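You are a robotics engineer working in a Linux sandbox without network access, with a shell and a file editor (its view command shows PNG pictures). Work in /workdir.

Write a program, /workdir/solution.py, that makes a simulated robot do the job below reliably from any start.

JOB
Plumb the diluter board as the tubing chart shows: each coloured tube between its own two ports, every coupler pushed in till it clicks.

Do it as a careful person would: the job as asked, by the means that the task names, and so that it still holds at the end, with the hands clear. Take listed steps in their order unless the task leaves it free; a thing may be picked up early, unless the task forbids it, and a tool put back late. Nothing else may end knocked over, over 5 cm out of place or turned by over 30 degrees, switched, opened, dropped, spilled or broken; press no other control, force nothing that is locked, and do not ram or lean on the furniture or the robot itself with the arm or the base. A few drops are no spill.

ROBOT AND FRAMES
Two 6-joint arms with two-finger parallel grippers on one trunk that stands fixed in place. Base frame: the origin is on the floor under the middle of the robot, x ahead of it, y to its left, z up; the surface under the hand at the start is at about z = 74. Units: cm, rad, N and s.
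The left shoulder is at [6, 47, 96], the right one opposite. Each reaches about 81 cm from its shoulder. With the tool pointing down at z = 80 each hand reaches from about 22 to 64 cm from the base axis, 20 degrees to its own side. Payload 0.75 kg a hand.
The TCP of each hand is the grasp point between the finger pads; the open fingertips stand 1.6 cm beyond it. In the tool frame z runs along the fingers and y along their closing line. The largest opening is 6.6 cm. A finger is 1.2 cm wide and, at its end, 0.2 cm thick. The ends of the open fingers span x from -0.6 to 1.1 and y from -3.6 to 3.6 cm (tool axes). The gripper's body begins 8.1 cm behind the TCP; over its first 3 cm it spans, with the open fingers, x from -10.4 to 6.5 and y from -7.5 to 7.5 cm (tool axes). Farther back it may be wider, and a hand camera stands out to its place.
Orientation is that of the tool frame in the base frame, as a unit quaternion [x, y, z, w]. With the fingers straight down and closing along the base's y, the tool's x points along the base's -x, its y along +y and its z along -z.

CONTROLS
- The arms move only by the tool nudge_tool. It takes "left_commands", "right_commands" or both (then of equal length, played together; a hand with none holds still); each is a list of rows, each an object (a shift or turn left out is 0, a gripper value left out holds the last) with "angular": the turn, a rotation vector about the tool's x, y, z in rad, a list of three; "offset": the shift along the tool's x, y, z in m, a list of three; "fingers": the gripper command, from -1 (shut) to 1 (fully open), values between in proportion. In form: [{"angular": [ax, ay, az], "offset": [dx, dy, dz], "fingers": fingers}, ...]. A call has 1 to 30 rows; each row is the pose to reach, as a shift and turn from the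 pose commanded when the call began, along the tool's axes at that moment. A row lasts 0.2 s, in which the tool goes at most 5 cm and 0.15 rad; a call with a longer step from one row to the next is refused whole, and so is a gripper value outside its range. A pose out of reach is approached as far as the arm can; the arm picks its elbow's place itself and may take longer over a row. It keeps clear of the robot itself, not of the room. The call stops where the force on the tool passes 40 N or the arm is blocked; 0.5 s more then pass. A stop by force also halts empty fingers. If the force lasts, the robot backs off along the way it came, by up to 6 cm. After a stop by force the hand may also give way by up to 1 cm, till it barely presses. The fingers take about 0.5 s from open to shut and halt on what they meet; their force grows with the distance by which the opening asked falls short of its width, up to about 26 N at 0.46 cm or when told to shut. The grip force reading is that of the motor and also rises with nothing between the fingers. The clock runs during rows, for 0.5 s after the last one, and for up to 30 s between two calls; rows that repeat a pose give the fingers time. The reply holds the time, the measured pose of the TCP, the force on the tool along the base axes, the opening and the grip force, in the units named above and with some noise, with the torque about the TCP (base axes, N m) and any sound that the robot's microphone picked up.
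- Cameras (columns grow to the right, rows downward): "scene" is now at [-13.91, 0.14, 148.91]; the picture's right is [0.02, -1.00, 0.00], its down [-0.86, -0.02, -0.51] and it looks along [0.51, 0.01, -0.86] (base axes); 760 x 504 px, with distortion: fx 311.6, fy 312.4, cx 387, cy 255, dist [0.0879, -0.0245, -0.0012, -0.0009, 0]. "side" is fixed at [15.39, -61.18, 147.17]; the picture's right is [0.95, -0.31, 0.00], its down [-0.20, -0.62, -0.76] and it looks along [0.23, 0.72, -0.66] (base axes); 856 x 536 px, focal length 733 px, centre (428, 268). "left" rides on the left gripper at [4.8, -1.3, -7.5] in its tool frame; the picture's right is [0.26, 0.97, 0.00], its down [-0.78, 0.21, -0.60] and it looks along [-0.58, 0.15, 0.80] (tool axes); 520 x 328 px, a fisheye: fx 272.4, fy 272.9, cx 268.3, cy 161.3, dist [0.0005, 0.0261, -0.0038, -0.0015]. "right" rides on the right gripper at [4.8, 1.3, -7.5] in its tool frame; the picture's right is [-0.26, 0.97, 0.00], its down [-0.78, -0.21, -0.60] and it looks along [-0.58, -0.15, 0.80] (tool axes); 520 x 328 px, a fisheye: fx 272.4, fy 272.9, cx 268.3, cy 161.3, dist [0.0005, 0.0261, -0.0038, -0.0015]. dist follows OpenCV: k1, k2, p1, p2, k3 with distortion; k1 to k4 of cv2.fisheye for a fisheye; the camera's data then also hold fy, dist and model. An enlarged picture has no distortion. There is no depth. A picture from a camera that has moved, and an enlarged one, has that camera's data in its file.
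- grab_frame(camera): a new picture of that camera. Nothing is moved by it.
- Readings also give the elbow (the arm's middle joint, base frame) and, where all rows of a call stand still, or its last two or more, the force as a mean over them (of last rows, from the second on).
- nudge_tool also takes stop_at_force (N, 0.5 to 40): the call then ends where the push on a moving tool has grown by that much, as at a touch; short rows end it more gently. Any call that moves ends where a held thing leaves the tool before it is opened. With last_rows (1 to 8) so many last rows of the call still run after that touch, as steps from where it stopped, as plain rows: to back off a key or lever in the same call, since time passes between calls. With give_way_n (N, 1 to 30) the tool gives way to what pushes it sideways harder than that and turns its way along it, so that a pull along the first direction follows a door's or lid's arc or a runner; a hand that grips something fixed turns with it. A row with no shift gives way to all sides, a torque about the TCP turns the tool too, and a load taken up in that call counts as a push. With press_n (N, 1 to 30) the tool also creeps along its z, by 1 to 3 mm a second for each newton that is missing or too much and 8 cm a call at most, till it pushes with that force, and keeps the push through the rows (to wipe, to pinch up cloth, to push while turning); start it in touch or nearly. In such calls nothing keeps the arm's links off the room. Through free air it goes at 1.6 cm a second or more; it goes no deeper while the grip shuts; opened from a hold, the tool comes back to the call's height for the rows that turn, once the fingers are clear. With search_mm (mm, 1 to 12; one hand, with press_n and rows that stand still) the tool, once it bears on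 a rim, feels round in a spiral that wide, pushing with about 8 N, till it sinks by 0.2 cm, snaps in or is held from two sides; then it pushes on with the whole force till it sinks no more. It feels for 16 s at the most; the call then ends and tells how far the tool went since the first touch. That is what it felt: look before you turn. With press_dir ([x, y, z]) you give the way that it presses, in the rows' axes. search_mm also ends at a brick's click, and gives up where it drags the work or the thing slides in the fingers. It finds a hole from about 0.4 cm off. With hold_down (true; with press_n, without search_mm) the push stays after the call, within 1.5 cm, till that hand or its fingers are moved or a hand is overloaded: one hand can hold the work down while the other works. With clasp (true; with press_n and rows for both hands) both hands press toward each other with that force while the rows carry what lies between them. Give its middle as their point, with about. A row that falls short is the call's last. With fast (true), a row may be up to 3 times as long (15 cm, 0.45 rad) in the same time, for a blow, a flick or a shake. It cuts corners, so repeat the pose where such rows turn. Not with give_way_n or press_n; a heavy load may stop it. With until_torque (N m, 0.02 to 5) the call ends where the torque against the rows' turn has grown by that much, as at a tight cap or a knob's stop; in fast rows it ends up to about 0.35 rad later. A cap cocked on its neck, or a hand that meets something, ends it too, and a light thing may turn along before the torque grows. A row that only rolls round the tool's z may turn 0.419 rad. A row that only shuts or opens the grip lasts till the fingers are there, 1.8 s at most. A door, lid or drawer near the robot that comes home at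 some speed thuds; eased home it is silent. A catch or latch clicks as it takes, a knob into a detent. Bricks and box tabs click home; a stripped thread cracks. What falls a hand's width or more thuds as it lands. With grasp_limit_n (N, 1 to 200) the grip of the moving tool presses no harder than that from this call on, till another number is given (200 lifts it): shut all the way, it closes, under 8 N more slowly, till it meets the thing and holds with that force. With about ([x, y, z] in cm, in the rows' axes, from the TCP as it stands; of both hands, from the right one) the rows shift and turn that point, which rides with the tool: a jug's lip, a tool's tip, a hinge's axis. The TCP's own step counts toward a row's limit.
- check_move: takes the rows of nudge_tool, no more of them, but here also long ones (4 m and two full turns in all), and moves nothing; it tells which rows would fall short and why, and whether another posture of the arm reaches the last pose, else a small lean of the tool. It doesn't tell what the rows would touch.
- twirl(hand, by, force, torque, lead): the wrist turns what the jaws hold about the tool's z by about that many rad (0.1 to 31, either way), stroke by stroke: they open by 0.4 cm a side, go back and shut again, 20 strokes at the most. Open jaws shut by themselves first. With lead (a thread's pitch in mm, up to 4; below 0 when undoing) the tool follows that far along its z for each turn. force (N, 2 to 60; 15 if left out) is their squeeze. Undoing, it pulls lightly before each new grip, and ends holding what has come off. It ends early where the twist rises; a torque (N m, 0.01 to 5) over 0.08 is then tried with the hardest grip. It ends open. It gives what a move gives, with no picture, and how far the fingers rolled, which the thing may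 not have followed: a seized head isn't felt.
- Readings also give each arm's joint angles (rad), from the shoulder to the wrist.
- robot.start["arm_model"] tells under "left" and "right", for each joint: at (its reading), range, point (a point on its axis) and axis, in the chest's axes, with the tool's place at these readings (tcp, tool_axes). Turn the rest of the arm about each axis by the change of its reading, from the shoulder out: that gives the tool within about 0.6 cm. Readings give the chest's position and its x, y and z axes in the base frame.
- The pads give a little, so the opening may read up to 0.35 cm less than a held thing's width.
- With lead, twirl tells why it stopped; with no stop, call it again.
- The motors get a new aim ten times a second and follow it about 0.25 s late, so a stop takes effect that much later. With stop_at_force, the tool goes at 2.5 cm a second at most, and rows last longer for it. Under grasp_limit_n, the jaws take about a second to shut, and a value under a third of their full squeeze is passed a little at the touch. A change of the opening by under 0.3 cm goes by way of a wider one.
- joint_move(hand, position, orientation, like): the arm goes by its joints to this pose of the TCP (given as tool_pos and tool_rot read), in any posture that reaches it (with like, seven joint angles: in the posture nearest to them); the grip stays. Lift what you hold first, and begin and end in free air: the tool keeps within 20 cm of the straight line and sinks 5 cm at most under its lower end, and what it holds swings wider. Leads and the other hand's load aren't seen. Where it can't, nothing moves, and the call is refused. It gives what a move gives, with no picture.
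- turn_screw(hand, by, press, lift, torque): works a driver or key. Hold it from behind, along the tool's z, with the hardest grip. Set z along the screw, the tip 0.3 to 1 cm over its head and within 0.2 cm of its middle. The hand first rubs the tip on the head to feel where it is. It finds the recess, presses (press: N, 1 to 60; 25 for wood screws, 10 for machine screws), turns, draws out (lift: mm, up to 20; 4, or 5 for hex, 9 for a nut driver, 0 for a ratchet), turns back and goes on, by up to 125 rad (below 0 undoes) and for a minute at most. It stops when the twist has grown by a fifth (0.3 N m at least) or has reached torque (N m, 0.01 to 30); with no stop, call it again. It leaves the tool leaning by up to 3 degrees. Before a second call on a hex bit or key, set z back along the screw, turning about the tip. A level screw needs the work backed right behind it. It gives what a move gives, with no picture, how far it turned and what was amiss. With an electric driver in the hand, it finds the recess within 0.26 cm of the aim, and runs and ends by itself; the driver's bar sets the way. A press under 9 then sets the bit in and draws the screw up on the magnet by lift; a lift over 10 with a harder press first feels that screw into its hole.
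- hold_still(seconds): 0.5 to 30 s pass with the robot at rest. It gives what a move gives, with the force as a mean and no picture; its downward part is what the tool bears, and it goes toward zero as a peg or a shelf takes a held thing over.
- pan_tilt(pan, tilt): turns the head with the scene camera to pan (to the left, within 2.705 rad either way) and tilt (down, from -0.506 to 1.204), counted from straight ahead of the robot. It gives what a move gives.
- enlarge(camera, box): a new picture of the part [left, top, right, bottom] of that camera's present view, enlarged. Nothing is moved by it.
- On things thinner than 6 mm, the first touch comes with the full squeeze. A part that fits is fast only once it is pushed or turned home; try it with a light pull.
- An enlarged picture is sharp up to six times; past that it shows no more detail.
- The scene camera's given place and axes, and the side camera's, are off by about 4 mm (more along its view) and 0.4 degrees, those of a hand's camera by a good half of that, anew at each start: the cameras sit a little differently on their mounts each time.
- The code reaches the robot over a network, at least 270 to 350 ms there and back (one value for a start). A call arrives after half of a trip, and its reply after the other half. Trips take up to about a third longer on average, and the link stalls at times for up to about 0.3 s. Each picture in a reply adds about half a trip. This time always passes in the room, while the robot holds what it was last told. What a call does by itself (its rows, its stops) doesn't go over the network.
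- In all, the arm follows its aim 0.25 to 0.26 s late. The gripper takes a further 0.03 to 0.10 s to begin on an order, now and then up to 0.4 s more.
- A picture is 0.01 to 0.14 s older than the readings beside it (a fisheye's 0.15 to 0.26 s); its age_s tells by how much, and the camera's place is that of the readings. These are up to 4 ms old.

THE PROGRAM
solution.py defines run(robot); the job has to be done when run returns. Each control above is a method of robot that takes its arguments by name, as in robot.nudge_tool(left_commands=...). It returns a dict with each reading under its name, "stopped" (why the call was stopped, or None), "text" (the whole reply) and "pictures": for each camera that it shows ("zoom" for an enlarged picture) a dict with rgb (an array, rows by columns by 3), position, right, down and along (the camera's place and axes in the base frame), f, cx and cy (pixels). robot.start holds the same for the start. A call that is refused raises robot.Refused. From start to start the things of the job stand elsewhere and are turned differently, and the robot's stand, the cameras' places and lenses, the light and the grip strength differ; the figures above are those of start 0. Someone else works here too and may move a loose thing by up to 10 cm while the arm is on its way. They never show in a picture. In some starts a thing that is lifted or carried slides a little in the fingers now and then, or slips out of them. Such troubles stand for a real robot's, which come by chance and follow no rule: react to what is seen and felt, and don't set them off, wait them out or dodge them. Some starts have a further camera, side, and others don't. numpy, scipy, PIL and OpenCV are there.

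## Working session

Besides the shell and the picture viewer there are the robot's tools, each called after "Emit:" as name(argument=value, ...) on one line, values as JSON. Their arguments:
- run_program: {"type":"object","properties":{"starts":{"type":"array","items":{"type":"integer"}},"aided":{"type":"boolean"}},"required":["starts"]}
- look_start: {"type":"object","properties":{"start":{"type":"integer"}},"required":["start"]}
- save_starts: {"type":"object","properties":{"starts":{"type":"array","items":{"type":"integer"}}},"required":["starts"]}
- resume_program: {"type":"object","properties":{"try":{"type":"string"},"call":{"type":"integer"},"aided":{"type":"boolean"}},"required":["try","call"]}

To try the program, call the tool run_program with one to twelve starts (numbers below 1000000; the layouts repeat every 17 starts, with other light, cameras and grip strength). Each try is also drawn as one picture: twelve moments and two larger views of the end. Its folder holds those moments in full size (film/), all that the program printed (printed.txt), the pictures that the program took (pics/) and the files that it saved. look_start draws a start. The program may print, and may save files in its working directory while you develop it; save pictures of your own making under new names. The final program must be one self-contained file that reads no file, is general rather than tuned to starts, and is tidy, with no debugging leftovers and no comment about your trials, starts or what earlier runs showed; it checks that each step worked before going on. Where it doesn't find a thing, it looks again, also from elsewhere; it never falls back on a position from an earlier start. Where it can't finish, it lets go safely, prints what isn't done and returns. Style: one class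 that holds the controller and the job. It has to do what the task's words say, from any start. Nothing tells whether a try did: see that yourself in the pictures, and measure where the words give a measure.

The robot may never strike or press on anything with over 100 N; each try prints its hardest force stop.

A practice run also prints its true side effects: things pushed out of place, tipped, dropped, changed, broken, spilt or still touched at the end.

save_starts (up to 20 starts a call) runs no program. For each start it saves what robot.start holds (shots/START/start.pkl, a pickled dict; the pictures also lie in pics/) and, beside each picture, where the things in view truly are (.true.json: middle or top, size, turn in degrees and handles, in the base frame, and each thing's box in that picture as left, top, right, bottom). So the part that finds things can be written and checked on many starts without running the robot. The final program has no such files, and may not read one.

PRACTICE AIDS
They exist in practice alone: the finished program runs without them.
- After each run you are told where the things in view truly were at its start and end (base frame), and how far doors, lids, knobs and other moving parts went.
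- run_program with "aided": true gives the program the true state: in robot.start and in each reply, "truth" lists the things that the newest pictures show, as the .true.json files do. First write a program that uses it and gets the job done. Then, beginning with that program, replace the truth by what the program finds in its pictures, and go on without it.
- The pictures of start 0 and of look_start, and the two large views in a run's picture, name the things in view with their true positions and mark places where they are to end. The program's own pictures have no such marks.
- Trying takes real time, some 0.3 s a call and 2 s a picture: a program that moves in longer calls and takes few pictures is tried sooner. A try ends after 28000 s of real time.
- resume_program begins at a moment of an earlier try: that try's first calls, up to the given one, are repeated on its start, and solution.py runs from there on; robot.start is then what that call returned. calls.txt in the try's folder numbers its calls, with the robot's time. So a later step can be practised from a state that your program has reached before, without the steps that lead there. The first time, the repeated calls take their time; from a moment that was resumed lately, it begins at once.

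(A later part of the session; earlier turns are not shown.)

View /workdir/view/a.png

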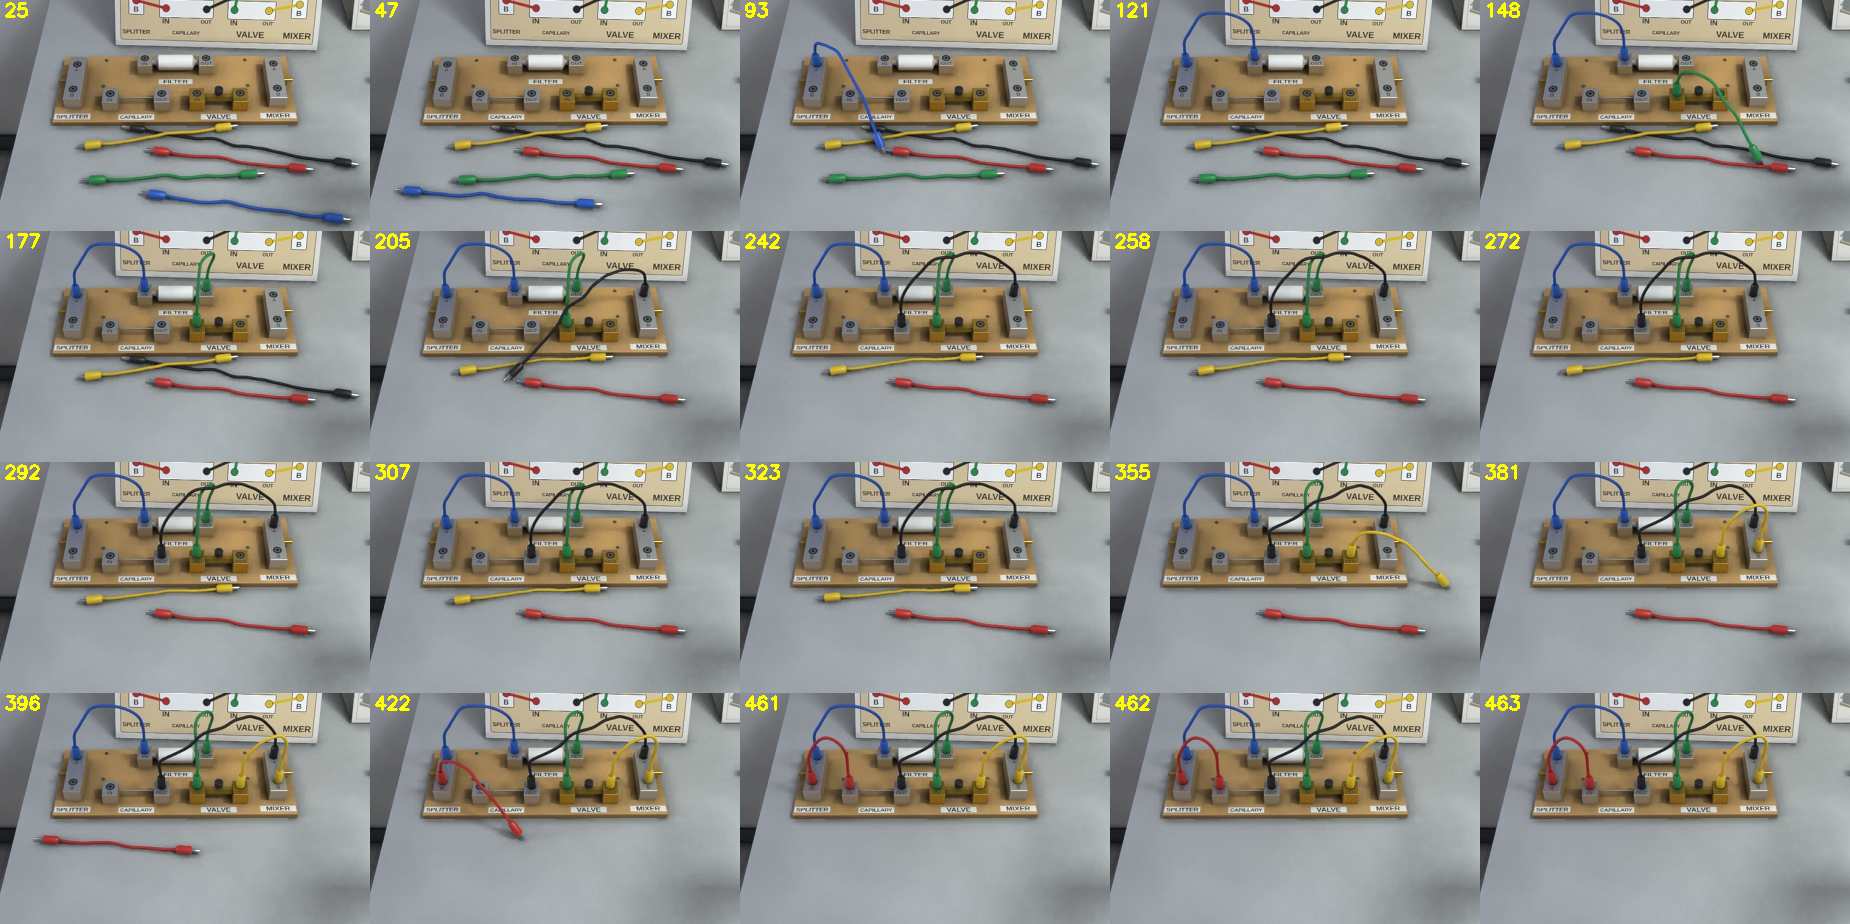

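View /workdir/runs/032_start68011/film.png

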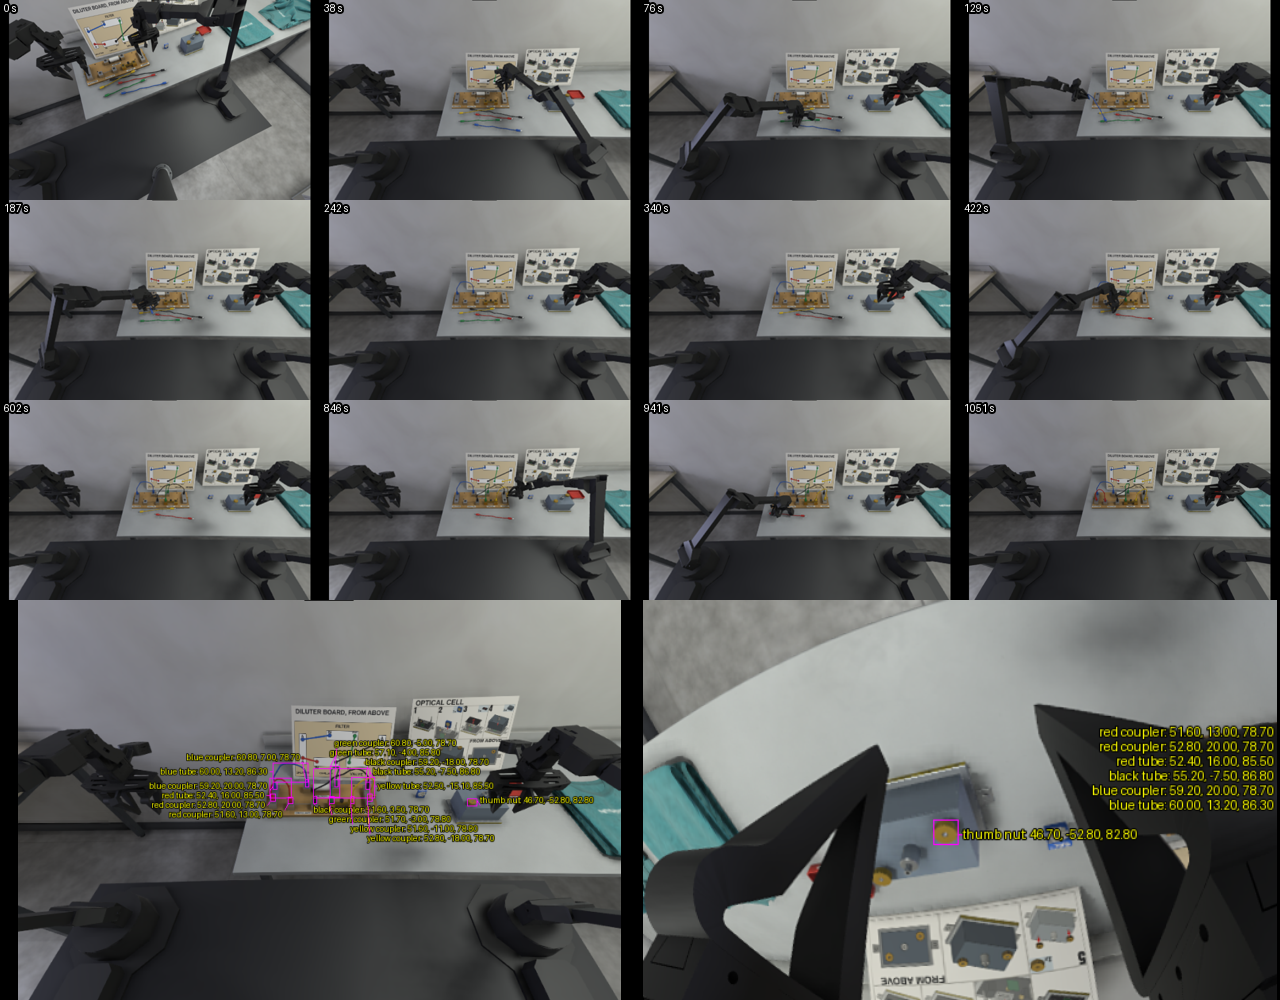

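```bash
cd /workdir && ls runs/032_start68011/film; ls runs/032_start68011/pics | tail -12; cat dev/build.sh; cat dev/s.py; cat dev/r220.py
```

```text
00_0s.png
01_38s.png
02_76s.png
03_129s.png
04_187s.png
05_242s.png
06_340s.png
07_422s.png
08_602s.png
09_846s.png
10_941s.png
11_1051s.png
449_zoom.json
449_zoom.png
451_zoom.json
451_zoom.png
453_zoom.json
453_zoom.png
461_zoom.json
461_zoom.png
462_zoom.json
462_zoom.png
463_zoom.json
463_zoom.png
#!/bin/bash
# build.sh [extra]  -> dev build;  build.sh final -> clean build
cd /workdir
if [ "$1" = final ]; then cat src/*.py > solution.py; else cat src/*.py dev/tail.py $1 > solution.py; fi
python -m py_compile solution.py && wc -l solution.py
import sys,re,glob
# compact trace:  s.py run [from to [regex]]
runs=[r.split('/')[-1] for p in sys.argv[1].split(',') for r in sorted(glob.glob('/workdir/runs/'+p+('_*' if '_' not in p else '')),key=lambda r:int(r.split('start')[1]))]
for run in runs:
  print('=====',run)
  a=float(sys.argv[2]) if len(sys.argv)>2 else None; b=float(sys.argv[3]) if len(sys.argv)>3 else 1e9
  line=''
  for l in open('/workdir/runs/%s/trace.txt'%run):
    m=re.match(r'\s*([\d.]+) #(\d+)\s+(.*)',l)
    if not m: print(l.rstrip()[:200]); continue
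    t=float(m[1]); s=re.sub(r'; the commanded pose is now the measured one|nudge_tool |\(\d+\.\ds cpu\)','',m[3]); s=re.sub(r'\s+',' ',s)
    if a is not None:
        if a<=t<=b and (len(sys.argv)<5 or re.search(sys.argv[4],s)): print(m[1],'#'+m[2],s[:190])
        continue
    if s.startswith('> advance'):
        if line: print(line)
        line='%.0f #%s %s:'%(t,m[2],s[10:].replace('PLAN ','').strip())
    elif s.startswith('< approach None'): line+=' NOT-SEEN'
    elif s.startswith('< pick False'): line+=' PICK-FAIL'
    elif s.startswith('> search'): line+=' SEARCH'
    elif s.startswith('< find_port None'): line+=' NO-PORT'
    elif s.endswith('LOST'): line+=' lost'
    elif s.startswith('> line_up'): line+=' L'
    elif s.startswith('< line_up None'): line+='(none)'
    elif s.startswith('> push_home'): line+=' H'
    elif s.startswith('< push_home False'): line+='(fail)'
    elif s.startswith('> put_down'): line+=' putdown'
    elif s.startswith('< deliver False'): line+=' DELIVER-FAIL'
    elif s.startswith('!!'): line+=' ['+s[3:].replace('None ','').replace('heard: ','')[:70]+']'
    elif s.startswith('< calibrate False'): print(s)
    elif s.startswith('END'): print(line); line=''; print(m[1],'END',s.count(':'),'seated')
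    elif s.startswith('Trace'): print(line); line=''; print(s)

_init = Plumber.__init__
def __init__(self, robot):
    class R:
        def __getattr__(s, n): return getattr(robot, n)
    r = R(); st = dict(robot.start); pics = {}
    for cam in ('scene', 'left', 'right'):
        rep = robot.grab_frame(camera=cam); pics[cam] = rep['pictures'][cam]; st.update(rep)
    st.update(robot.hold_still(seconds=0.5)); st['pictures'] = pics; r.start = st
    _init(self, r); self.seated = {'filter in': 'blue'}; self.length['blue'] = 30.0
Plumber.__init__ = __init__
```

```bash
cd /workdir && dev/build.sh && cat dev/tail.py | head -150
```

```text
1862 solution.py


# ================================================================ DEV TAIL
import os, pickle, time, traceback
np.set_printoptions(precision=2, suppress=True, linewidth=220)
os.makedirs('dbg', exist_ok=True)
_TR = open('trace.txt', 'w'); _S = {'depth': 0, 'P': None, 'n': 0, 'pic': 0}
def note(*a):
    P = _S['P']; t = P.readings['t'] if P is not None and hasattr(P, 'readings') else 0
    print('%6.1f #%-3d' % (t, _S['n']), '  ' * _S['depth'] + ' '.join(fmt(x) for x in a), file=_TR, flush=True)
def fmt(x):
    if isinstance(x, np.ndarray):
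        if x.shape == (4, 4): return '<%s z%s>' % (fmt(x[:3, 3]), fmt(x[:3, 2]))
        if x.size > 12: return 'arr%s' % (x.shape,)
        return '[' + ' '.join('%.2f' % v for v in x.ravel()) + ']'
    if isinstance(x, (float, np.floating)): return '%.2f' % x
    if isinstance(x, dict) and 'cost' in x:
        if x['cost'] == np.inf: return 'NOPLAN'
        B = lambda p: '%.0f,%.0f' % tuple(carry(inverse(_S['P'].board), carry(p, x['held'][0]))[:2])
        return 'PLAN %.1f %s a%.0f %s>%s h%.0f' % (x['cost'], x['hand'][0], np.degrees(angle_between(x['held'][1], UP)), B(x['start']), x['port'] or B(x['final']), np.degrees(heading_of(x['final'][:3, 2])))
    if isinstance(x, dict): return 'pic%d' % x['id'] if 'id' in x else '{' + ', '.join('%s:%s' % (k, fmt(v)) for k, v in x.items()) + '}'
    if isinstance(x, (list, tuple)): return '[%d items]' % len(x) if len(x) > 7 else '(' + ', '.join(fmt(v) for v in x) + ')'
    return str(x)
def _bgr(p): return np.ascontiguousarray((np.clip(p['rgb'] / max(0.3, np.percentile(p['rgb'], 99)), 0, 1) ** 0.85 * 255).astype(np.uint8)[..., ::-1])
def _dots(im, p, P, c=(255, 0, 255), r=1.3):
    for u in project(p, np.reshape(P, (-1, 3))): cv2.circle(im, tuple(np.round(np.clip(u, -9999, 9999) * 16).astype(int)), int(r * 16), c, -1, cv2.LINE_AA, 4)
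def _draw(p, P, c=(255, 0, 255), text=''):
    im = p.setdefault('im', None)
    if im is None: im = p['im'] = _bgr(p); p['ln'] = 0; cv2.putText(im, str(p['id']), (4, im.shape[0] - 8), 0, 0.9, (0, 255, 255), 2)
    _dots(im, p, P, c); p['ln'] += 1
    cv2.putText(im, text, (4, 22 * p['ln']), 0, 0.7, c, 2)
    cv2.imwrite('dbg/%03d.jpg' % p['id'], im)
_develop = develop
def develop(shot, place, cast=None):
    p = _develop(shot, place, cast); _S['pic'] += 1; p['id'] = _S['pic']
    P = _S['P']
    pickle.dump(({k: shot[k] for k in ('f', 'cx', 'cy')}, cv2.imencode('.png', shot['rgb'])[1], place, p['cast'], P.readings.get('truth'),
                 {k: v for k, v in P.readings.items() if k not in ('pictures', 'truth', 'arm_model')}, dict(P.drift), P.board), open('dbg/%03d.pkl' % p['id'], 'wb'))
    _draw(p, np.zeros((0, 3)))
    return p
def _keep(name, p, a, r):
    with open('dbg/fits.pkl', 'ab') as f: pickle.dump((name, p['id'], [cv2.imencode('.png', (x * 255).astype(np.uint8))[1] if isinstance(x, np.ndarray) and x.size > 9999 else x for x in a], r), f)
_fc, _fp, _ff = fit_coupler, fit_port, fit_fingers
def fit_coupler(p, *a):
    r = _fc(p, *a); note('fit_coupler', p, a[0], 'at', r[0], 'd', r[0] - a[1], 'ax', r[1], 'deg', np.degrees(angle_between(r[1], a[2])), 'm', r[2], r[3])
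    _draw(p, silhouette(p['eye'], r[0], r[1], True)[0], text='c %.2f %.2f' % r[2:4]); _keep('coupler', p, a, r); return r
def fit_port(p, *a):
    r = _fp(p, *a); _keep('port', p, a, r)
    if r is None: note('fit_port', p, 'NONE'); _draw(p, a[0] + circle(0.1, 8), (0, 0, 255), 'no port'); return r
    note('fit_port', p, 'd', r[0] - a[0], 'n', r[1])
    _draw(p, r[0] + circle(RING_RADIUS, 24) @ axes(r[1], [1, 0, 0]).T, (0, 255, 0), 'p'); return r
def fit_fingers(p, tool, opening):
    r = _ff(p, tool, opening); note('fit_fingers', p, r)
    back = np.linspace(0, 1.6, 8)
    _draw(p, carry(tool, np.concatenate([finger_points(opening, s, back, *e) for s in (1, -1) for e in ((1, 1), (-1, 0))]) + r[0]), (255, 255, 0), 'f %.2f' % r[1]); _keep('fingers', p, (tool, opening), r); return r
def _trace(name, args=True):
    f = getattr(Plumber, name, None)
    if f is None: return
    def g(self, *a, **k):
        _S['P'] = self; note('>', name, *(a if args else a[:1]), *([k] if k else [])); _S['depth'] += 1; t0 = time.process_time()
        try: r = f(self, *a, **k)
        finally: _S['depth'] -= 1
        note('<', name, r, '(%.1fs cpu)' % (time.process_time() - t0)); return r
    setattr(Plumber, name, g)
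for _n in ('find_board_and_chart calibrate approach pick search find_port line_up plug push_home let_go advance put_down deliver').split(): _trace(_n)
_call = Plumber.call
def call(self, control, **k):
    _S['P'] = self
    with open('states.pkl', 'ab') as f: pickle.dump((_S['n'], {a: ({x: y for x, y in b.items() if x not in ('pictures', 'truth', 'arm_model')} if a == 'readings' else b) for a, b in self.__dict__.items() if a not in ('robot', 'lenses', 'scene_look', 'overview')}), f)
    r = _call(self, control, **k); _S['n'] += 1
    with open('calls.pkl', 'ab') as f: pickle.dump((control, k, {a: b for a, b in r.items() if a != 'pictures'}), f)
    if not os.path.exists('lenses.pkl'): pickle.dump(self.lenses, open('lenses.pkl', 'wb'))
    extra = [l for l in r['text'].split('\n') if any(w in l for w in ('heard', 'reach', 'short', 'felt', 'sank', 'touch', 'left the', 'slid', 'search', 'spiral'))]
    if r.get('stopped') or extra: note('!!', control, r.get('stopped'), ' | '.join(extra)[:400])
    return r
Plumber.call = call
_drive = Plumber.drive
def drive(self, hand, targets, opening=None, loads=0):
    r = _drive(self, hand, targets, opening, loads); g = shifted(tool_at(hand, targets[-1]), -self.drift[hand]); t = self.tool(hand)
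    note('push' if np.ndim(loads) else 'drive', hand[0], len(targets), 'to', g[:3, 3], 'err', t[:3, 3] - g[:3, 3], 'dq', ((self.joints(hand, t) - targets[-1]) * 1e3).round().astype(int).tolist(), 'w', self.opening(hand), 'F', np.array(self.readings[hand + '_contact_force']).round().astype(int).tolist(), '' if r else 'STOPPED')
    return r
Plumber.drive = drive
_sp = Plumber.sight_port
def sight_port(self, hand, colour, port, *a):
    ok, r = _sp(self, hand, colour, port, *a); t = self.tool(hand); c, x = self.held
    s = 'held %s a%.1f y%.1f' % (fmt(c), np.degrees(np.arctan2(x[0], x[2])), np.degrees(x[1]))
    if r: F = axes(r[1], t[:3, 2]); s = 'tip-port(fwd,left,up) %s tilt %s ' % (fmt((self.tip(hand) - r[0]) @ F), fmt(np.degrees((t[:3, :3] @ x) @ F)[:2])) + s
    note('SIGHT', s, '' if ok else 'LOST'); return ok, r
Plumber.sight_port = sight_port
_grip = Plumber.grip
def grip(self, hand, opening, **k):
    r = _grip(self, hand, opening, **k); note('grip', hand[0], opening, '->', self.opening(hand), self.readings[hand + '_finger_force']); return r
Plumber.grip = grip
_survey = Plumber.survey
def survey(self, *a, **k):
    looks = []; sl = self.scene_look
    self.scene_look = lambda *b: looks.append(sl(*b)) or looks[-1]
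    before = dict(self.seated)
    try: r = _survey(self, *a, **k)
    finally: del self.scene_look
    if before != self.seated: note('!! UNSEATED', str(set(before) - set(self.seated)))
    T = self.readings.get('truth') or []
    for col, cs in self.loose.items():
        for c in cs:
            _draw(looks[-1], silhouette(looks[-1]['eye'], *c, True)[0])
            ts = [np.array(t['centre']) - c[0] for t in T if t['name'] == col + ' coupler']
            note('  seen', col, looks[-1], c[0], c[1], 'true-seen', min(ts, key=np.linalg.norm) if ts else None)
    return r
Plumber.survey = survey
def run(robot):
    if 'RESUME' in globals():
        d = '/workdir/runs/%s/' % RESUME[0]; P = Plumber.__new__(Plumber); P.robot = robot; _S['n'] = RESUME[1]
        if os.path.exists(d + 'states.pkl'):
            P.lenses = pickle.load(open(d + 'lenses.pkl', 'rb')); f = open(d + 'states.pkl', 'rb')
            while True:
                n, st = pickle.load(f)
                if n == RESUME[1]: break
            P.__dict__.update(st); P.readings.update(robot.start)
        else:
            P.readings = dict(robot.start); P.lenses = {}; P.drift = {h: np.zeros(3) for h in SIDE}; P.lead = {h: np.zeros(6) for h in SIDE}; P.seated = {}
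    else: P = Plumber(robot)
    _S['P'] = P
    try: (DEV_RUN(P) if 'DEV_RUN' in globals() else P.run())
    except Exception:
        note(traceback.format_exc()); print(traceback.format_exc()[-600:])
    note('END seated', P.seated); print('t=%.0f calls=%d pics=%d' % (P.readings['t'], _S['n'], _S['pic']))
```

```bash
cd /workdir && wc -l src/*.py && cat src/d_job.py | sed -n 1,420p
```

```text
  192 src/a_geom.py
  483 src/b_vision.py
  166 src/c_plan.py
  895 src/d_job.py
 1736 total


# ---------------------------------------------------------------- the job

TIMINGS = ((0.05, 0.55, 0.35, 1.0), (0.05, 0.95, 0.05, 0.95), (0.45, 1.0, 0.0, 0.6))
SHIFT_ANGLES = np.radians([52, 70, 90, 115])
SHIFT_COST = 2.5
BLOCKED_FORCE = 12.0            # N, upward on a hand that has landed on something
TRIES_PER_TUBE = (11, 16, 20)   # after the first, second and last round of the tubes


class Plumber:
    """Finds the board, the chart and the tubes, and plugs the couplers in one at a time.

    Places are those that the scene camera sees; drift is what each arm's readings add to them.
    A held coupler is given in the tool frame.
    """

    def __init__(self, robot):
        self.robot = robot
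        self.readings = dict(robot.start)
        self.lenses = robot.start["pictures"]
        self.drift = {hand: np.zeros(3) for hand in SIDE}
        self.command = dict.fromkeys(SIDE)
        self.lead = {hand: np.zeros(6) for hand in SIDE}
        self.trim = {hand: np.zeros(6) for hand in SIDE}
        self.mount = {hand: inverse(self.tool(hand)) @ camera_pose(self.lenses[hand])
                      for hand in SIDE}
        self.cast = {}
        self.head = None
        self.board = None
        self.chart = {}
        self.chart_pose = None
        self.seated = {}
        self.loose = {colour: [] for colour in COLOURS}
        self.lying = {colour: np.zeros((0, 3)) for colour in COLOURS}
        self.length = dict.fromkeys(COLOURS, 24.0)
        self.held = None
        self.clicked = False
        self.failures = []
        self.phantoms = {colour: [] for colour in COLOURS}
        self.shifts = dict.fromkeys(COLOURS, 0)

    # ------------------------------------------------------------ moving

    def call(self, control, **arguments):
        reply = getattr(self.robot, control)(**arguments)
        self.readings.update(reply)
        self.clicked |= "snap" in reply["text"]
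        return reply

    def tool(self, hand):
        return pose_of(self.readings[f"{hand}_tool_pos"] - self.drift[hand],
                       Rotation.from_quat(self.readings[f"{hand}_tool_rot"]).as_matrix())

    def opening(self, hand):
        return self.readings[f"{hand}_grip_width"]

    def blocked(self, hand):
        return self.readings[f"{hand}_contact_force"][2] > BLOCKED_FORCE

    def joints(self, hand, pose):
        return joints_for(hand, shifted(pose, self.drift[hand]))

    def take_over(self, hand):
        """Command the arm to where it is, so that the relative moves that follow add up truly."""
        joints = self.joints(hand, self.tool(hand))
        pose = self.command[hand] = tool_at(hand, joints - sag(hand, joints))
        with contextlib.suppress(self.robot.Refused):
            self.call("joint_move", hand=hand, position=list(pose[:3, 3]),
                      orientation=list(Rotation.from_matrix(pose[:3, :3]).as_quat()),
                      like=list(self.readings[f"{hand}_joint angles"]))

    def drive(self, hand, targets, opening=None, loads=0):
        """Take the joints through the targets, each led by its lag. False if the arm was stopped.

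        loads, one for each target, lead the joints further so that the tool bears on something."""
        aims = []
        for before, target in zip([self.joints(hand, self.tool(hand)), *targets], targets):
            self.lead[hand] = np.where(np.abs(target - before) > 8e-4,
                                       np.sign(target - before) * PLAY, self.lead[hand])
            aims.append(target + self.lead[hand] + self.trim[hand] - sag(hand, target))
        poses = [tool_at(hand, aim) for aim in np.add(aims, loads)]
        while poses:
            if self.command[hand] is None:
                self.take_over(hand)
            poses = [pose for start, end in itertools.pairwise([self.command[hand], *poses])
                     for pose in straight(start, end, 4.8, 0.12)]
            steps = list(itertools.takewhile(
                lambda step: np.linalg.norm(rotvec_of(step)) < 2.0,
                [inverse(self.command[hand]) @ pose for pose in poses[:30]]))
            rows = [{"offset": list(step[:3, 3] / 100), "angular": list(rotvec_of(step))}
                    for step in steps]
            if opening is not None:
                rows[0]["fingers"] = opening / 3.3 - 1
            try:
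                reply = self.call("nudge_tool", **{f"{hand}_commands": rows})
            except self.robot.Refused:
                return False
            self.command[hand], poses = poses[len(rows) - 1], poses[len(rows):]
            if reply["stopped"] or "out of reach" in reply["text"]:
                self.command[hand] = None
            if reply["stopped"]:
                return False
        return True

    def follow(self, hand, path, opening=None):
        """A long move, with time to settle at its end. False if it was stopped."""
        self.trim[hand] = np.zeros(6)
        return self.drive(hand, [self.joints(hand, pose) for pose in [*path, path[-1]]], opening)

    def slide(self, hand, shift):
        """A short, straight move. False if it was stopped."""
        path = straight(self.tool(hand), shifted(self.tool(hand), shift), 1.2)
        return self.drive(hand, [self.joints(hand, pose) for pose in path])

    def miss(self, hand, goal, onward):
        """How far the tool is from the goal; the way in which it will go on counts little."""
        offset = self.tool(hand)[:3, 3] - goal[:3, 3]
        return distance(offset, 0.6 * (offset @ onward) * onward)

    def ease(self, hand, goal, onward, within, opening=None):
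        """Bring the tool to within this distance of the goal. False if it can't get there.

        Each joint runs up to the goal the way in which it will go on, so that its friction is
        the same every time, and what is left over is made up for in the next run-up."""
        path = straight(self.tool(hand), shifted(goal, -0.5 * onward), 1.2)
        if self.strain(hand, [*path, goal], slack=0.09) == np.inf:
            return False
        target = self.joints(hand, goal)
        step = self.joints(hand, shifted(goal, 0.5 * onward)) - target
        run_up = np.copysign(np.maximum(np.abs(step), 0.004), step)
        way = [self.joints(hand, pose) for pose in path[:-1]]
        for _ in range(4):
            way += [target - share * run_up for share in (1, 1, 0.65, 0.3, 0, 0)]
            if not self.drive(hand, way, opening):
                return False
            if self.blocked(hand) or self.command[hand] is None:
                break
            left, way = target - self.joints(hand, self.tool(hand)), []
            self.trim[hand] = np.clip(self.trim[hand] + 0.65 * left, -MOST_TRIM, MOST_TRIM)
            if self.miss(hand, goal, onward) < within:
                break
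        return self.miss(hand, goal, onward) < 1.0

    def push(self, hand, shift, forces):
        """Shift the held coupler, then make its tip bear with each of these forces in turn."""
        tool = self.tool(hand)
        targets = [self.joints(hand, pose) for pose in straight(tool, shifted(tool, shift), 0.2)]
        loads = yielding(hand, targets[-1], self.held[0] + TIP * self.held[1],
                         [np.zeros(3)] * len(targets) + list(forces))
        return self.drive(hand, targets + targets[-1:] * len(forces), loads=loads)

    def grip(self, hand, opening):
        self.call("nudge_tool", **{f"{hand}_commands": [{"fingers": opening / 3.3 - 1}]})

    def travel(self, hand, goal, opening=WIDE_OPENING):
        """Take the empty hand to a pose by its joints, over whatever is in the way."""
        first, last = self.joints(hand, self.tool(hand)), self.joints(hand, goal)
        count = int(np.abs(last - first).max() / 0.09) + 12
        shares = np.linspace(0, 1, count)[1:, None]
        tubes, ways = self.arches(), []
        for hop, wait in ((0, 0), (0.15, 0), (0.2, 0.15), (0.35, 0.2), (0.5, 0.25)):
            joints = first + (last - first) * ramp(shares, wait, 1 - wait)
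            joints[:, 1:2] -= hop * ramp(np.minimum(shares, 1 - shares), 0, 0.25)
            path = [shifted(tool_at(hand, row), -self.drift[hand]) for row in joints]
            crowding = self.crowding(hand, path[1:-1], opening, tubes, room=2.0)
            ways.append((min(crowding, 100 - 2 * hop) + hop, path))
            if crowding == 0:
                break
        return self.follow(hand, min(ways, key=lambda way: way[0])[1], opening)

    def park(self, hand):
        """Take the hand out of the scene camera's view of the table."""
        goal = pose_of([28, 45 * SIDE[hand], 102], axes(-UP, level(np.pi)))
        for _ in range(3):
            if distance(self.tool(hand)[:3, 3], goal[:3, 3]) < 5 or self.travel(hand, goal):
                break
            self.slide(hand, 4 * UP)
        self.command[hand] = None

    # ------------------------------------------------------------ looking

    def look(self, camera, place, points):
        """An enlarged picture of these points by a camera that is now at this place."""
        lens = self.lenses[camera]
        local = unit(carry(inverse(place), points))
        off_axis = np.arccos(local[:, 2:])
        radius = off_axis if lens.get("model") == "fisheye" else np.tan(off_axis)
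        pixels = unit(local[:, :2] + 1e-9) * radius * lens["f"] + [lens["cx"], lens["cy"]]
        size = np.array(lens["rgb"].shape[1::-1])
        low = np.clip(pixels.min(axis=0), 0, size - 60)
        high = np.clip(pixels.max(axis=0), low + 60, size)
        shot = self.call("enlarge", camera=camera,
                         box=[int(edge) for edge in (*low, *high)])["pictures"]["zoom"]
        picture = develop(shot, place, self.cast.get(camera))
        self.cast[camera] = picture["cast"]
        return picture

    def hand_look(self, hand, points, margin):
        """A picture of these points by the hand's camera, and a mask of the fingers in it."""
        place = self.tool(hand) @ self.mount[hand]
        corners = np.array([(x, y, 0) for x in (-1, 1) for y in (-1, 1)]) @ place[:3, :3].T
        around = np.reshape(points, (-1, 1, 3)) + margin * corners
        picture = self.look(hand, place, around.reshape(-1, 3))
        return picture, finger_cover(picture, self.tool(hand), self.opening(hand))

    def aim_head(self, pan, tilt):
        self.call("pan_tilt", pan=pan, tilt=tilt)
        self.head = camera_pose(self.call("grab_frame", camera="scene")["pictures"]["scene"])

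    def scene_look(self, frame, xs, ys, zs):
        return self.look("scene", self.head, carry(frame, list(itertools.product(xs, ys, zs))))

    def find_board_and_chart(self):
        for pan, tilt in ((0, 0.85), (0.15, 0.75), (-0.15, 0.95), (0, 0.7)):
            self.cast.pop("scene", None)
            self.aim_head(pan, tilt)
            board, match = find_board(self.scene_look(np.eye(4), (28, 72), (-40, 40), [TABLE_Z]))
            if match > 0.3:
                chart = read_chart(self.scene_look(board, [17], (-32, 32), (70, 104)), board)
                if chart:
                    self.board, (self.chart, self.chart_pose) = board, chart
                    return True
        return False

    def port(self, name, z=PORT_Z):
        return carry(self.board, [*PORTS[name], z])

    def calibrate(self, hand):
        """Set the hand's camera by its fingers, and the arm's drift by two rings on the board."""
        rings = [self.port(name) for name, (_, y) in PORTS.items() if y * SIDE[hand] > 15]
        middle = np.mean(rings, axis=0)
        toward = heading_of(middle - shoulder(hand))
        fingers_seen = False
        for height, ahead, swing in ((7, 1.5, 0), (9, -1, 0.4), (9, 3, -0.4),
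                                     (13, 0, 0), (11, -2, -0.8)):
            self.travel(hand, pose_of(middle + height * UP + ahead * level(toward + swing),
                                      axes(-UP, -level(toward + swing))), 3.6)
            if not fingers_seen:
                tool = self.tool(hand)
                picture, _ = self.hand_look(hand, carry(tool, [0, 0, 0.5]), 4.0)
                shift, on_edge = fit_fingers(picture, tool, self.opening(hand))
                fingers_seen = on_edge > 0.6
                self.mount[hand] = shifted(self.mount[hand], -shift * fingers_seen)
            picture, hidden = self.hand_look(hand, rings, 5.0)
            guess, _ = climb(
                lambda trials: sum(ring_scores(picture, ring + trials) for ring in rings),
                scattered([4, 4, 3], 20000), np.full(3, 0.15))
            fits = [fit_port(picture, ring + guess, 0.6, hidden) for ring in rings]
            if fingers_seen and all(fits):
                self.drift[hand] += np.mean([fit[0] for fit in fits], axis=0) - middle
                return True
        return False

    def anchor(self, colour):
        """The centre of this tube's coupler that is already plugged in, or None."""
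        ports = [name for name in self.chart[colour] if name in self.seated]
        return self.port(ports[0], SEATED_Z) if ports else None

    def open_ports(self, colour):
        return [name for name in self.chart[colour] if name not in self.seated]

    def on_board(self, points, margin=0.2):
        """Whether these points are over the board, or behind it."""
        x, y, _ = np.moveaxis(carry(inverse(self.board), points), -1, 0)
        return (x > -PLATE_X - margin) & (np.abs(y) < PLATE_Y + margin)

    def search_field(self, picture, colour):
        """A mask of where this tube can be; the chart is left out where it shows that colour."""
        areas = (OVERHANG if colour in HUES else TABLE_TOP), BACK_AREA
        table = [carry(self.board, list(itertools.product(*area, [TABLE_Z]))) for area in areas]
        printed = [(CHART_LEAN * height, y, TABLE_Z + height) for y in (-CHART_Y, CHART_Y)
                   for height in (4 if colour in HUES else 0, CHART_HEIGHT)]
        return cover(picture, table) * (1 - cover(picture, [carry(self.chart_pose, printed)]))

    def spot(self, picture, colour, hidden=0):
        """What looks like a coupler of this colour in a picture of the table: (coupler, score)."""
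        depth = distance(at_height(picture, np.array(picture["shade"].shape[::-1]) / 2, 76),
                         picture["eye"])
        like = likeness(picture, colour, depth) * (1 - hidden) * self.search_field(picture, colour)
        others = np.max([likeness(picture, other, depth) for other in HUES if other != colour],
                        axis=0)
        clear = cv2.erode(like, np.ones((2, 2))) * (cv2.dilate(others, disc(4)) < 0.3)
        pixels = np.argwhere(clear > 0.7)[::3, ::-1]
        points = at_height(picture, pixels.reshape(-1, 2), 74.5)
        if self.anchor(colour) is None:
            self.lying[colour] = np.concatenate([self.lying[colour],
                                                 points[~self.on_board(points)]])
        upright = [upright_coupler(picture, like, self.port(name, SEATED_Z + 0.7))
                   for name in PORTS if name not in self.seated]
        found = [(coupler, match + 0.1 + end_score(picture, like, *coupler))
                 for coupler, match in upright if match > 0.6]
        if colour == "black":
            dark_parts = [carry(self.board, [*place, z] + circle(1.1, 12))
                          for place in (*PORT_XY, KNOB) for z in (PORT_Z, 79)]
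            like = like * (1 - cover(picture, dark_parts))
        found += [resting_coupler(picture, like, self.board, pixel, self.anchor(colour))
                  for pixel in thick_spots(like, 0.7 * picture["f"] / depth, 12)]
        if self.anchor(colour) is not None:
            plugged = self.anchor(colour) - picture["eye"]
            found = [(coupler, match) for coupler, match in found if distance(plugged, 0)
                     * angle_between(coupler[0] - picture["eye"], plugged) > 3]
        return [(coupler, match - 0.15 * self.on_board(coupler[0])) for coupler, match in found]

    def believe(self, colour, sightings):
        """Take the likeliest of these sightings for the tube's loose couplers."""
        def credit(sighting):
            (centre, _), match = sighting
            return match - 0.2 * sum(distance(centre, place) < 3 for place in self.phantoms[colour])

        anchor, kept = self.anchor(colour), []
        for coupler, match in sorted(sightings, key=credit, reverse=True):
            ends = [centre for (centre, _), _ in kept] + ([] if anchor is None else [anchor])
            if match > 0.4 and len(ends) < 2 and all(
                    4 < distance(coupler[0], end) < LONGEST_TUBE for end in ends):
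                kept.append((coupler, match))
        self.loose[colour] = [coupler for coupler, _ in kept]
        if len(kept) == 2 and min(match for _, match in kept) > 0.47:
            span = distance(*(centre for centre, _ in self.loose[colour]))
            self.length[colour] = max(self.length[colour], span)

    def survey(self):
        """Check the plugged couplers, and find the loose ones, in a fresh overview."""
        picture = self.scene_look(self.board, (-31, 24), (-42, 31), [TABLE_Z])
        for name, colour in list(self.seated.items()):
            seat = self.port(name, SEATED_Z)
            barrel = project(picture, seat + 0.9 * UP + scattered([0.4, 0.4, 0.6], 100))
            like = likeness(picture, colour, distance(seat, picture["eye"]))
            if sample(like, barrel[None]).mean() < 0.05:
                del self.seated[name]
        for colour in COLOURS:
            self.lying[colour] = np.zeros((0, 3))
            self.believe(colour, self.spot(picture, colour) if self.open_ports(colour) else [])

    def search(self, colour):
        """Look over the table for this tube with the hands' cameras, and plan from that."""
        sightings = []
        for hand, ys in (("left", (18, 0)), ("right", (-16, -32))):
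            for x, y in itertools.product((-22, -3), ys):
                middle = carry(self.board, [x, y, TABLE_Z])
                toward = level(heading_of(middle - shoulder(hand)))
                pose = pose_of(middle + 22 * UP - 4 * toward, axes(-UP - 0.3 * toward, -toward))
                if self.strain(hand, [pose]) < np.inf and self.travel(hand, pose, 6.6):
                    picture, hidden = self.hand_look(hand, middle, 14)
                    sightings += self.spot(picture, colour, hidden)
            self.park(hand)
        for _ in range(3):
            self.believe(colour, sightings)
            plan = self.plan(colour)
            if plan["cost"] < np.inf:
                break
            sightings = [(coupler, match) for coupler, match in sightings if all(
                distance(coupler[0], centre) > 3 for centre, _ in self.loose[colour])]
        return plan

    # ------------------------------------------------------------ planning

    def strain(self, hand, poses, slack=0.0):
        """A cost for nearness to the joints' limits; infinite where the arm can't follow."""
        joints = np.array([self.joints(hand, pose) for pose in poses])
        margins = np.minimum(joints - JOINTS_LOW, JOINTS_HIGH - joints)
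        if margins.min() < -slack or np.abs(np.diff(joints, axis=0)).max(initial=0) > 0.6:
            return np.inf
        return 2 * float(ramp(margins, 0.35, 0).max(axis=0).sum())

    def arches(self, in_hand=None):
        """Points along the tubes that rise from the board, but only a stub of the one in hand."""
        points = [np.zeros((0, 3))]
        for colour, names in self.chart.items():
            ends = [(self.port(name, SEATED_Z), -UP) for name in names if name in self.seated]
            if len(ends) == 1 and colour != in_hand:
                ends += self.loose[colour][:1]
            if len(ends) == 2:
                points.append(arch(*ends, self.length[colour]))
            elif ends:
                points.append(ends[0][0] + np.outer(np.arange(2.5, 8), UP))
        return np.concatenate(points)

    def crowding(self, hand, poses, opening, tubes, held=None, room=1.0):
        """A cost for the hand's nearness to things; infinite where it would hit a solid one.

        Along a path, as against a few poses on the spot, each touch of a tube adds up."""
        if self.board is None:
            return 0.0 if min(pose[2, 3] for pose in poses) > 92 else np.inf
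        body = gripper_points(opening)
        if held is not None:
            body = np.concatenate([body, held[0] + np.outer([0.7, 1.5, TIP + 0.2], held[1])])
        wanted = room * np.clip(0.25 * (1.6 - body[:, 2]), 0.15, 1.5) + (room - 1)
        points = np.array([carry(pose, body) for pose in poses])
        plugs = [(x - 0.8, x + 0.8, y - 0.8, y + 0.8, SEATED_Z + TIP + 0.3)
                 for x, y in (PORTS[name] for name in self.seated)]
        gaps = solid_gaps(carry(inverse(self.board), points), np.array([*BOARD_PARTS, *plugs]))
        gaps = np.minimum(gaps, chart_gaps(carry(inverse(self.chart_pose), points)))
        deck = ((points + self.drift[hand])[..., ::2] - [DECK_X, DECK_Z]).max(axis=-1).min()
        if gaps.min() < 0 or deck < -1:
            return np.inf
        cost = 4 * float(ramp(gaps / wanted, 1, 0).max() + 2 * ramp(deck, room, -1))
        if len(tubes):
            near = gripper_tree(opening).query([carry(inverse(pose), tubes) for pose in poses],
                                               distance_upper_bound=3)[0]
            stiffness = 0.4 + ramp(tubes[:, 2], 86, 81)
            touches = (ramp(near, 0.8 + 0.7 * room, 0.5) * stiffness).sum(axis=1)
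            cost += float(touches.max() + 0.7 * touches.sum() * (len(poses) > 4))
        return cost

    def snagging(self, colour, grasp):
        """A cost for other tubes that the fingers would meet or catch in this grasp."""
        others = carry(inverse(grasp), np.concatenate(
            [points for other, points in self.lying.items() if other != colour]))
        if not len(others):
            return 0.0
        near = min(gripper_tree(width).query(others)[0].min()
                   for width in (HELD_WIDTH, PICK_OPENING))
        return 9 * float(ramp(near, 0.9, 0.2))

    def distrust(self, pose):
        """A cost that grows each time that picking or plugging fails in about this pose."""
        return 2.5 * sum(distance(failed[:3, 3], pose[:3, 3]) < 2
                         and angle_between(failed[:3, 2], pose[:3, 2]) < 0.3
```

Emit:
run_program(starts=[68004,68011], aided=true)

```text
start 68004: the program ran to its end; ended at 1634 s after 638 calls; force stops 4, the hardest at 42 N; side effects: none; picture: runs/033_start68004/film.png
truly, at the start (base frame, cm): black tube middle [23.4, -1.1, 74.3]; black coupler middle [23.7, 17.9, 74.7], turned -1.0 degrees; black coupler middle [22.8, -20.1, 74.7], turned -1.0 degrees; blue tube middle [29.0, -3.5, 74.3]; blue coupler middle [27.3, 11.4, 74.7], turned 6.0 degrees; blue coupler middle [30.4, -18.4, 74.7], turned 6.0 degrees; green tube middle [30.2, 5.9, 74.4]; green coupler middle [28.1, 19.2, 74.7], turned 9.0 degrees; green coupler middle [32.1, -7.5, 74.7], turned 9.0 degrees; red tube middle [36.5, -5.4, 74.4]; red coupler middle [35.4, 7.1, 74.7], turned 5.0 degrees; red coupler middle [37.5, -17.8, 74.7], turned 5.0 degrees; yellow tube middle [40.1, 8.3, 74.4]; yellow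 coupler middle [41.4, 20.7, 74.7], turned -7.0 degrees; yellow coupler middle [38.6, -4.1, 74.7], turned -7.0 degrees
truly, at the end (base frame, cm): black tube middle [51.8, -7.2, 84.4]; black coupler middle [46.6, 3.6, 78.9], turned 92.0 degrees; black coupler middle [54.2, -18.0, 78.7], turned -82.0 degrees; blue tube middle [52.3, 12.2, 84.9]; blue coupler middle [54.2, 20.0, 79.0], turned -57.0 degrees; blue coupler middle [55.8, 7.0, 78.9], turned -120.0 degrees; green tube middle [56.0, 2.4, 82.8]; green coupler middle [51.1, 11.5, 76.7], turned 17.0 degrees; green coupler middle [55.8, -5.0, 78.7], turned -170.0 degrees; red tube middle [47.3, 15.8, 85.3]; red coupler middle [47.8, 20.1, 78.7], turned -80.0 degrees; red coupler middle [46.6, 13.0, 78.7], turned -119.0 degrees; yellow tube middle [47.4, -13.9, 85.5]; yellow coupler middle [46.6, -11.0, 78.7], turned -34.0 degrees; yellow coupler middle [47.8, -18.0, 78.7], turned -58.0 degrees; thumb nut middle [41.7, -52.8, 82.8], turned -90.0 degrees
Not plugged in: valve in
t=1633 calls=638 pics=209

start 68011: the program ran to its end; ended at 970 s after 419 calls; force stops 0; side effects: none; picture: runs/033_start68011/film.png
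truly, at the start (base frame, cm): black tube middle [42.4, -10.1, 74.3]; black coupler middle [46.1, 8.5, 74.7], turned -10.0 degrees; black coupler middle [38.4, -28.7, 74.7], turned -11.0 degrees; blue tube middle [30.2, -10.3, 74.3]; blue coupler middle [32.4, 4.6, 74.7], turned -9.0 degrees; blue coupler middle [27.8, -25.1, 74.7], turned -9.0 degrees; green tube middle [35.9, 1.3, 74.4]; green coupler middle [35.2, 14.8, 74.7], turned 2.0 degrees; green coupler middle [36.3, -12.2, 74.7], turned 2.0 degrees; red tube middle [39.3, -8.3, 74.4]; red coupler middle [41.1, 4.1, 74.7], turned -9.0 degrees; red coupler middle [37.3, -20.6, 74.7], turned -9.0 degrees; yellow tube middle [44.3, 3.9, 74.7]; yellow coupler middle [42.4, 16.3, 74.7], turned 6.0 degrees; yellow coupler middle [46.3, -8.4, 74.7], turned 3.0 degrees; crusted mirror middle [57.5, -40.0, 76.0], turned -90.0 degrees
truly, at the end (base frame, cm): black tube middle [56.1, -6.7, 87.2]; black coupler middle [51.7, 3.5, 78.7], turned 58.0 degrees; black coupler middle [59.2, -18.0, 78.7], turned -78.0 degrees; blue tube middle [60.0, 13.1, 86.3]; blue coupler middle [59.2, 20.0, 78.7], turned -55.0 degrees; blue coupler middle [60.8, 7.0, 78.7], turned 153.0 degrees; green tube middle [56.8, -4.3, 85.8]; green coupler middle [51.6, -3.0, 78.7], turned -55.0 degrees; green coupler middle [60.8, -5.1, 78.7], turned -175.0 degrees; red tube middle [52.4, 16.0, 85.5]; red coupler middle [52.8, 20.0, 78.7], turned -64.0 degrees; red coupler middle [51.6, 13.0, 78.7], turned -148.0 degrees; yellow tube middle [52.1, -14.0, 85.5]; yellow coupler middle [51.6, -11.0, 78.7], turned -62.0 degrees; yellow coupler middle [52.8, -18.0, 78.7], turned -22.0 degrees; thumb nut middle [46.7, -52.8, 82.8], turned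 -90.0 degrees
All ten couplers clicked home.
t=969 calls=419 pics=128
```

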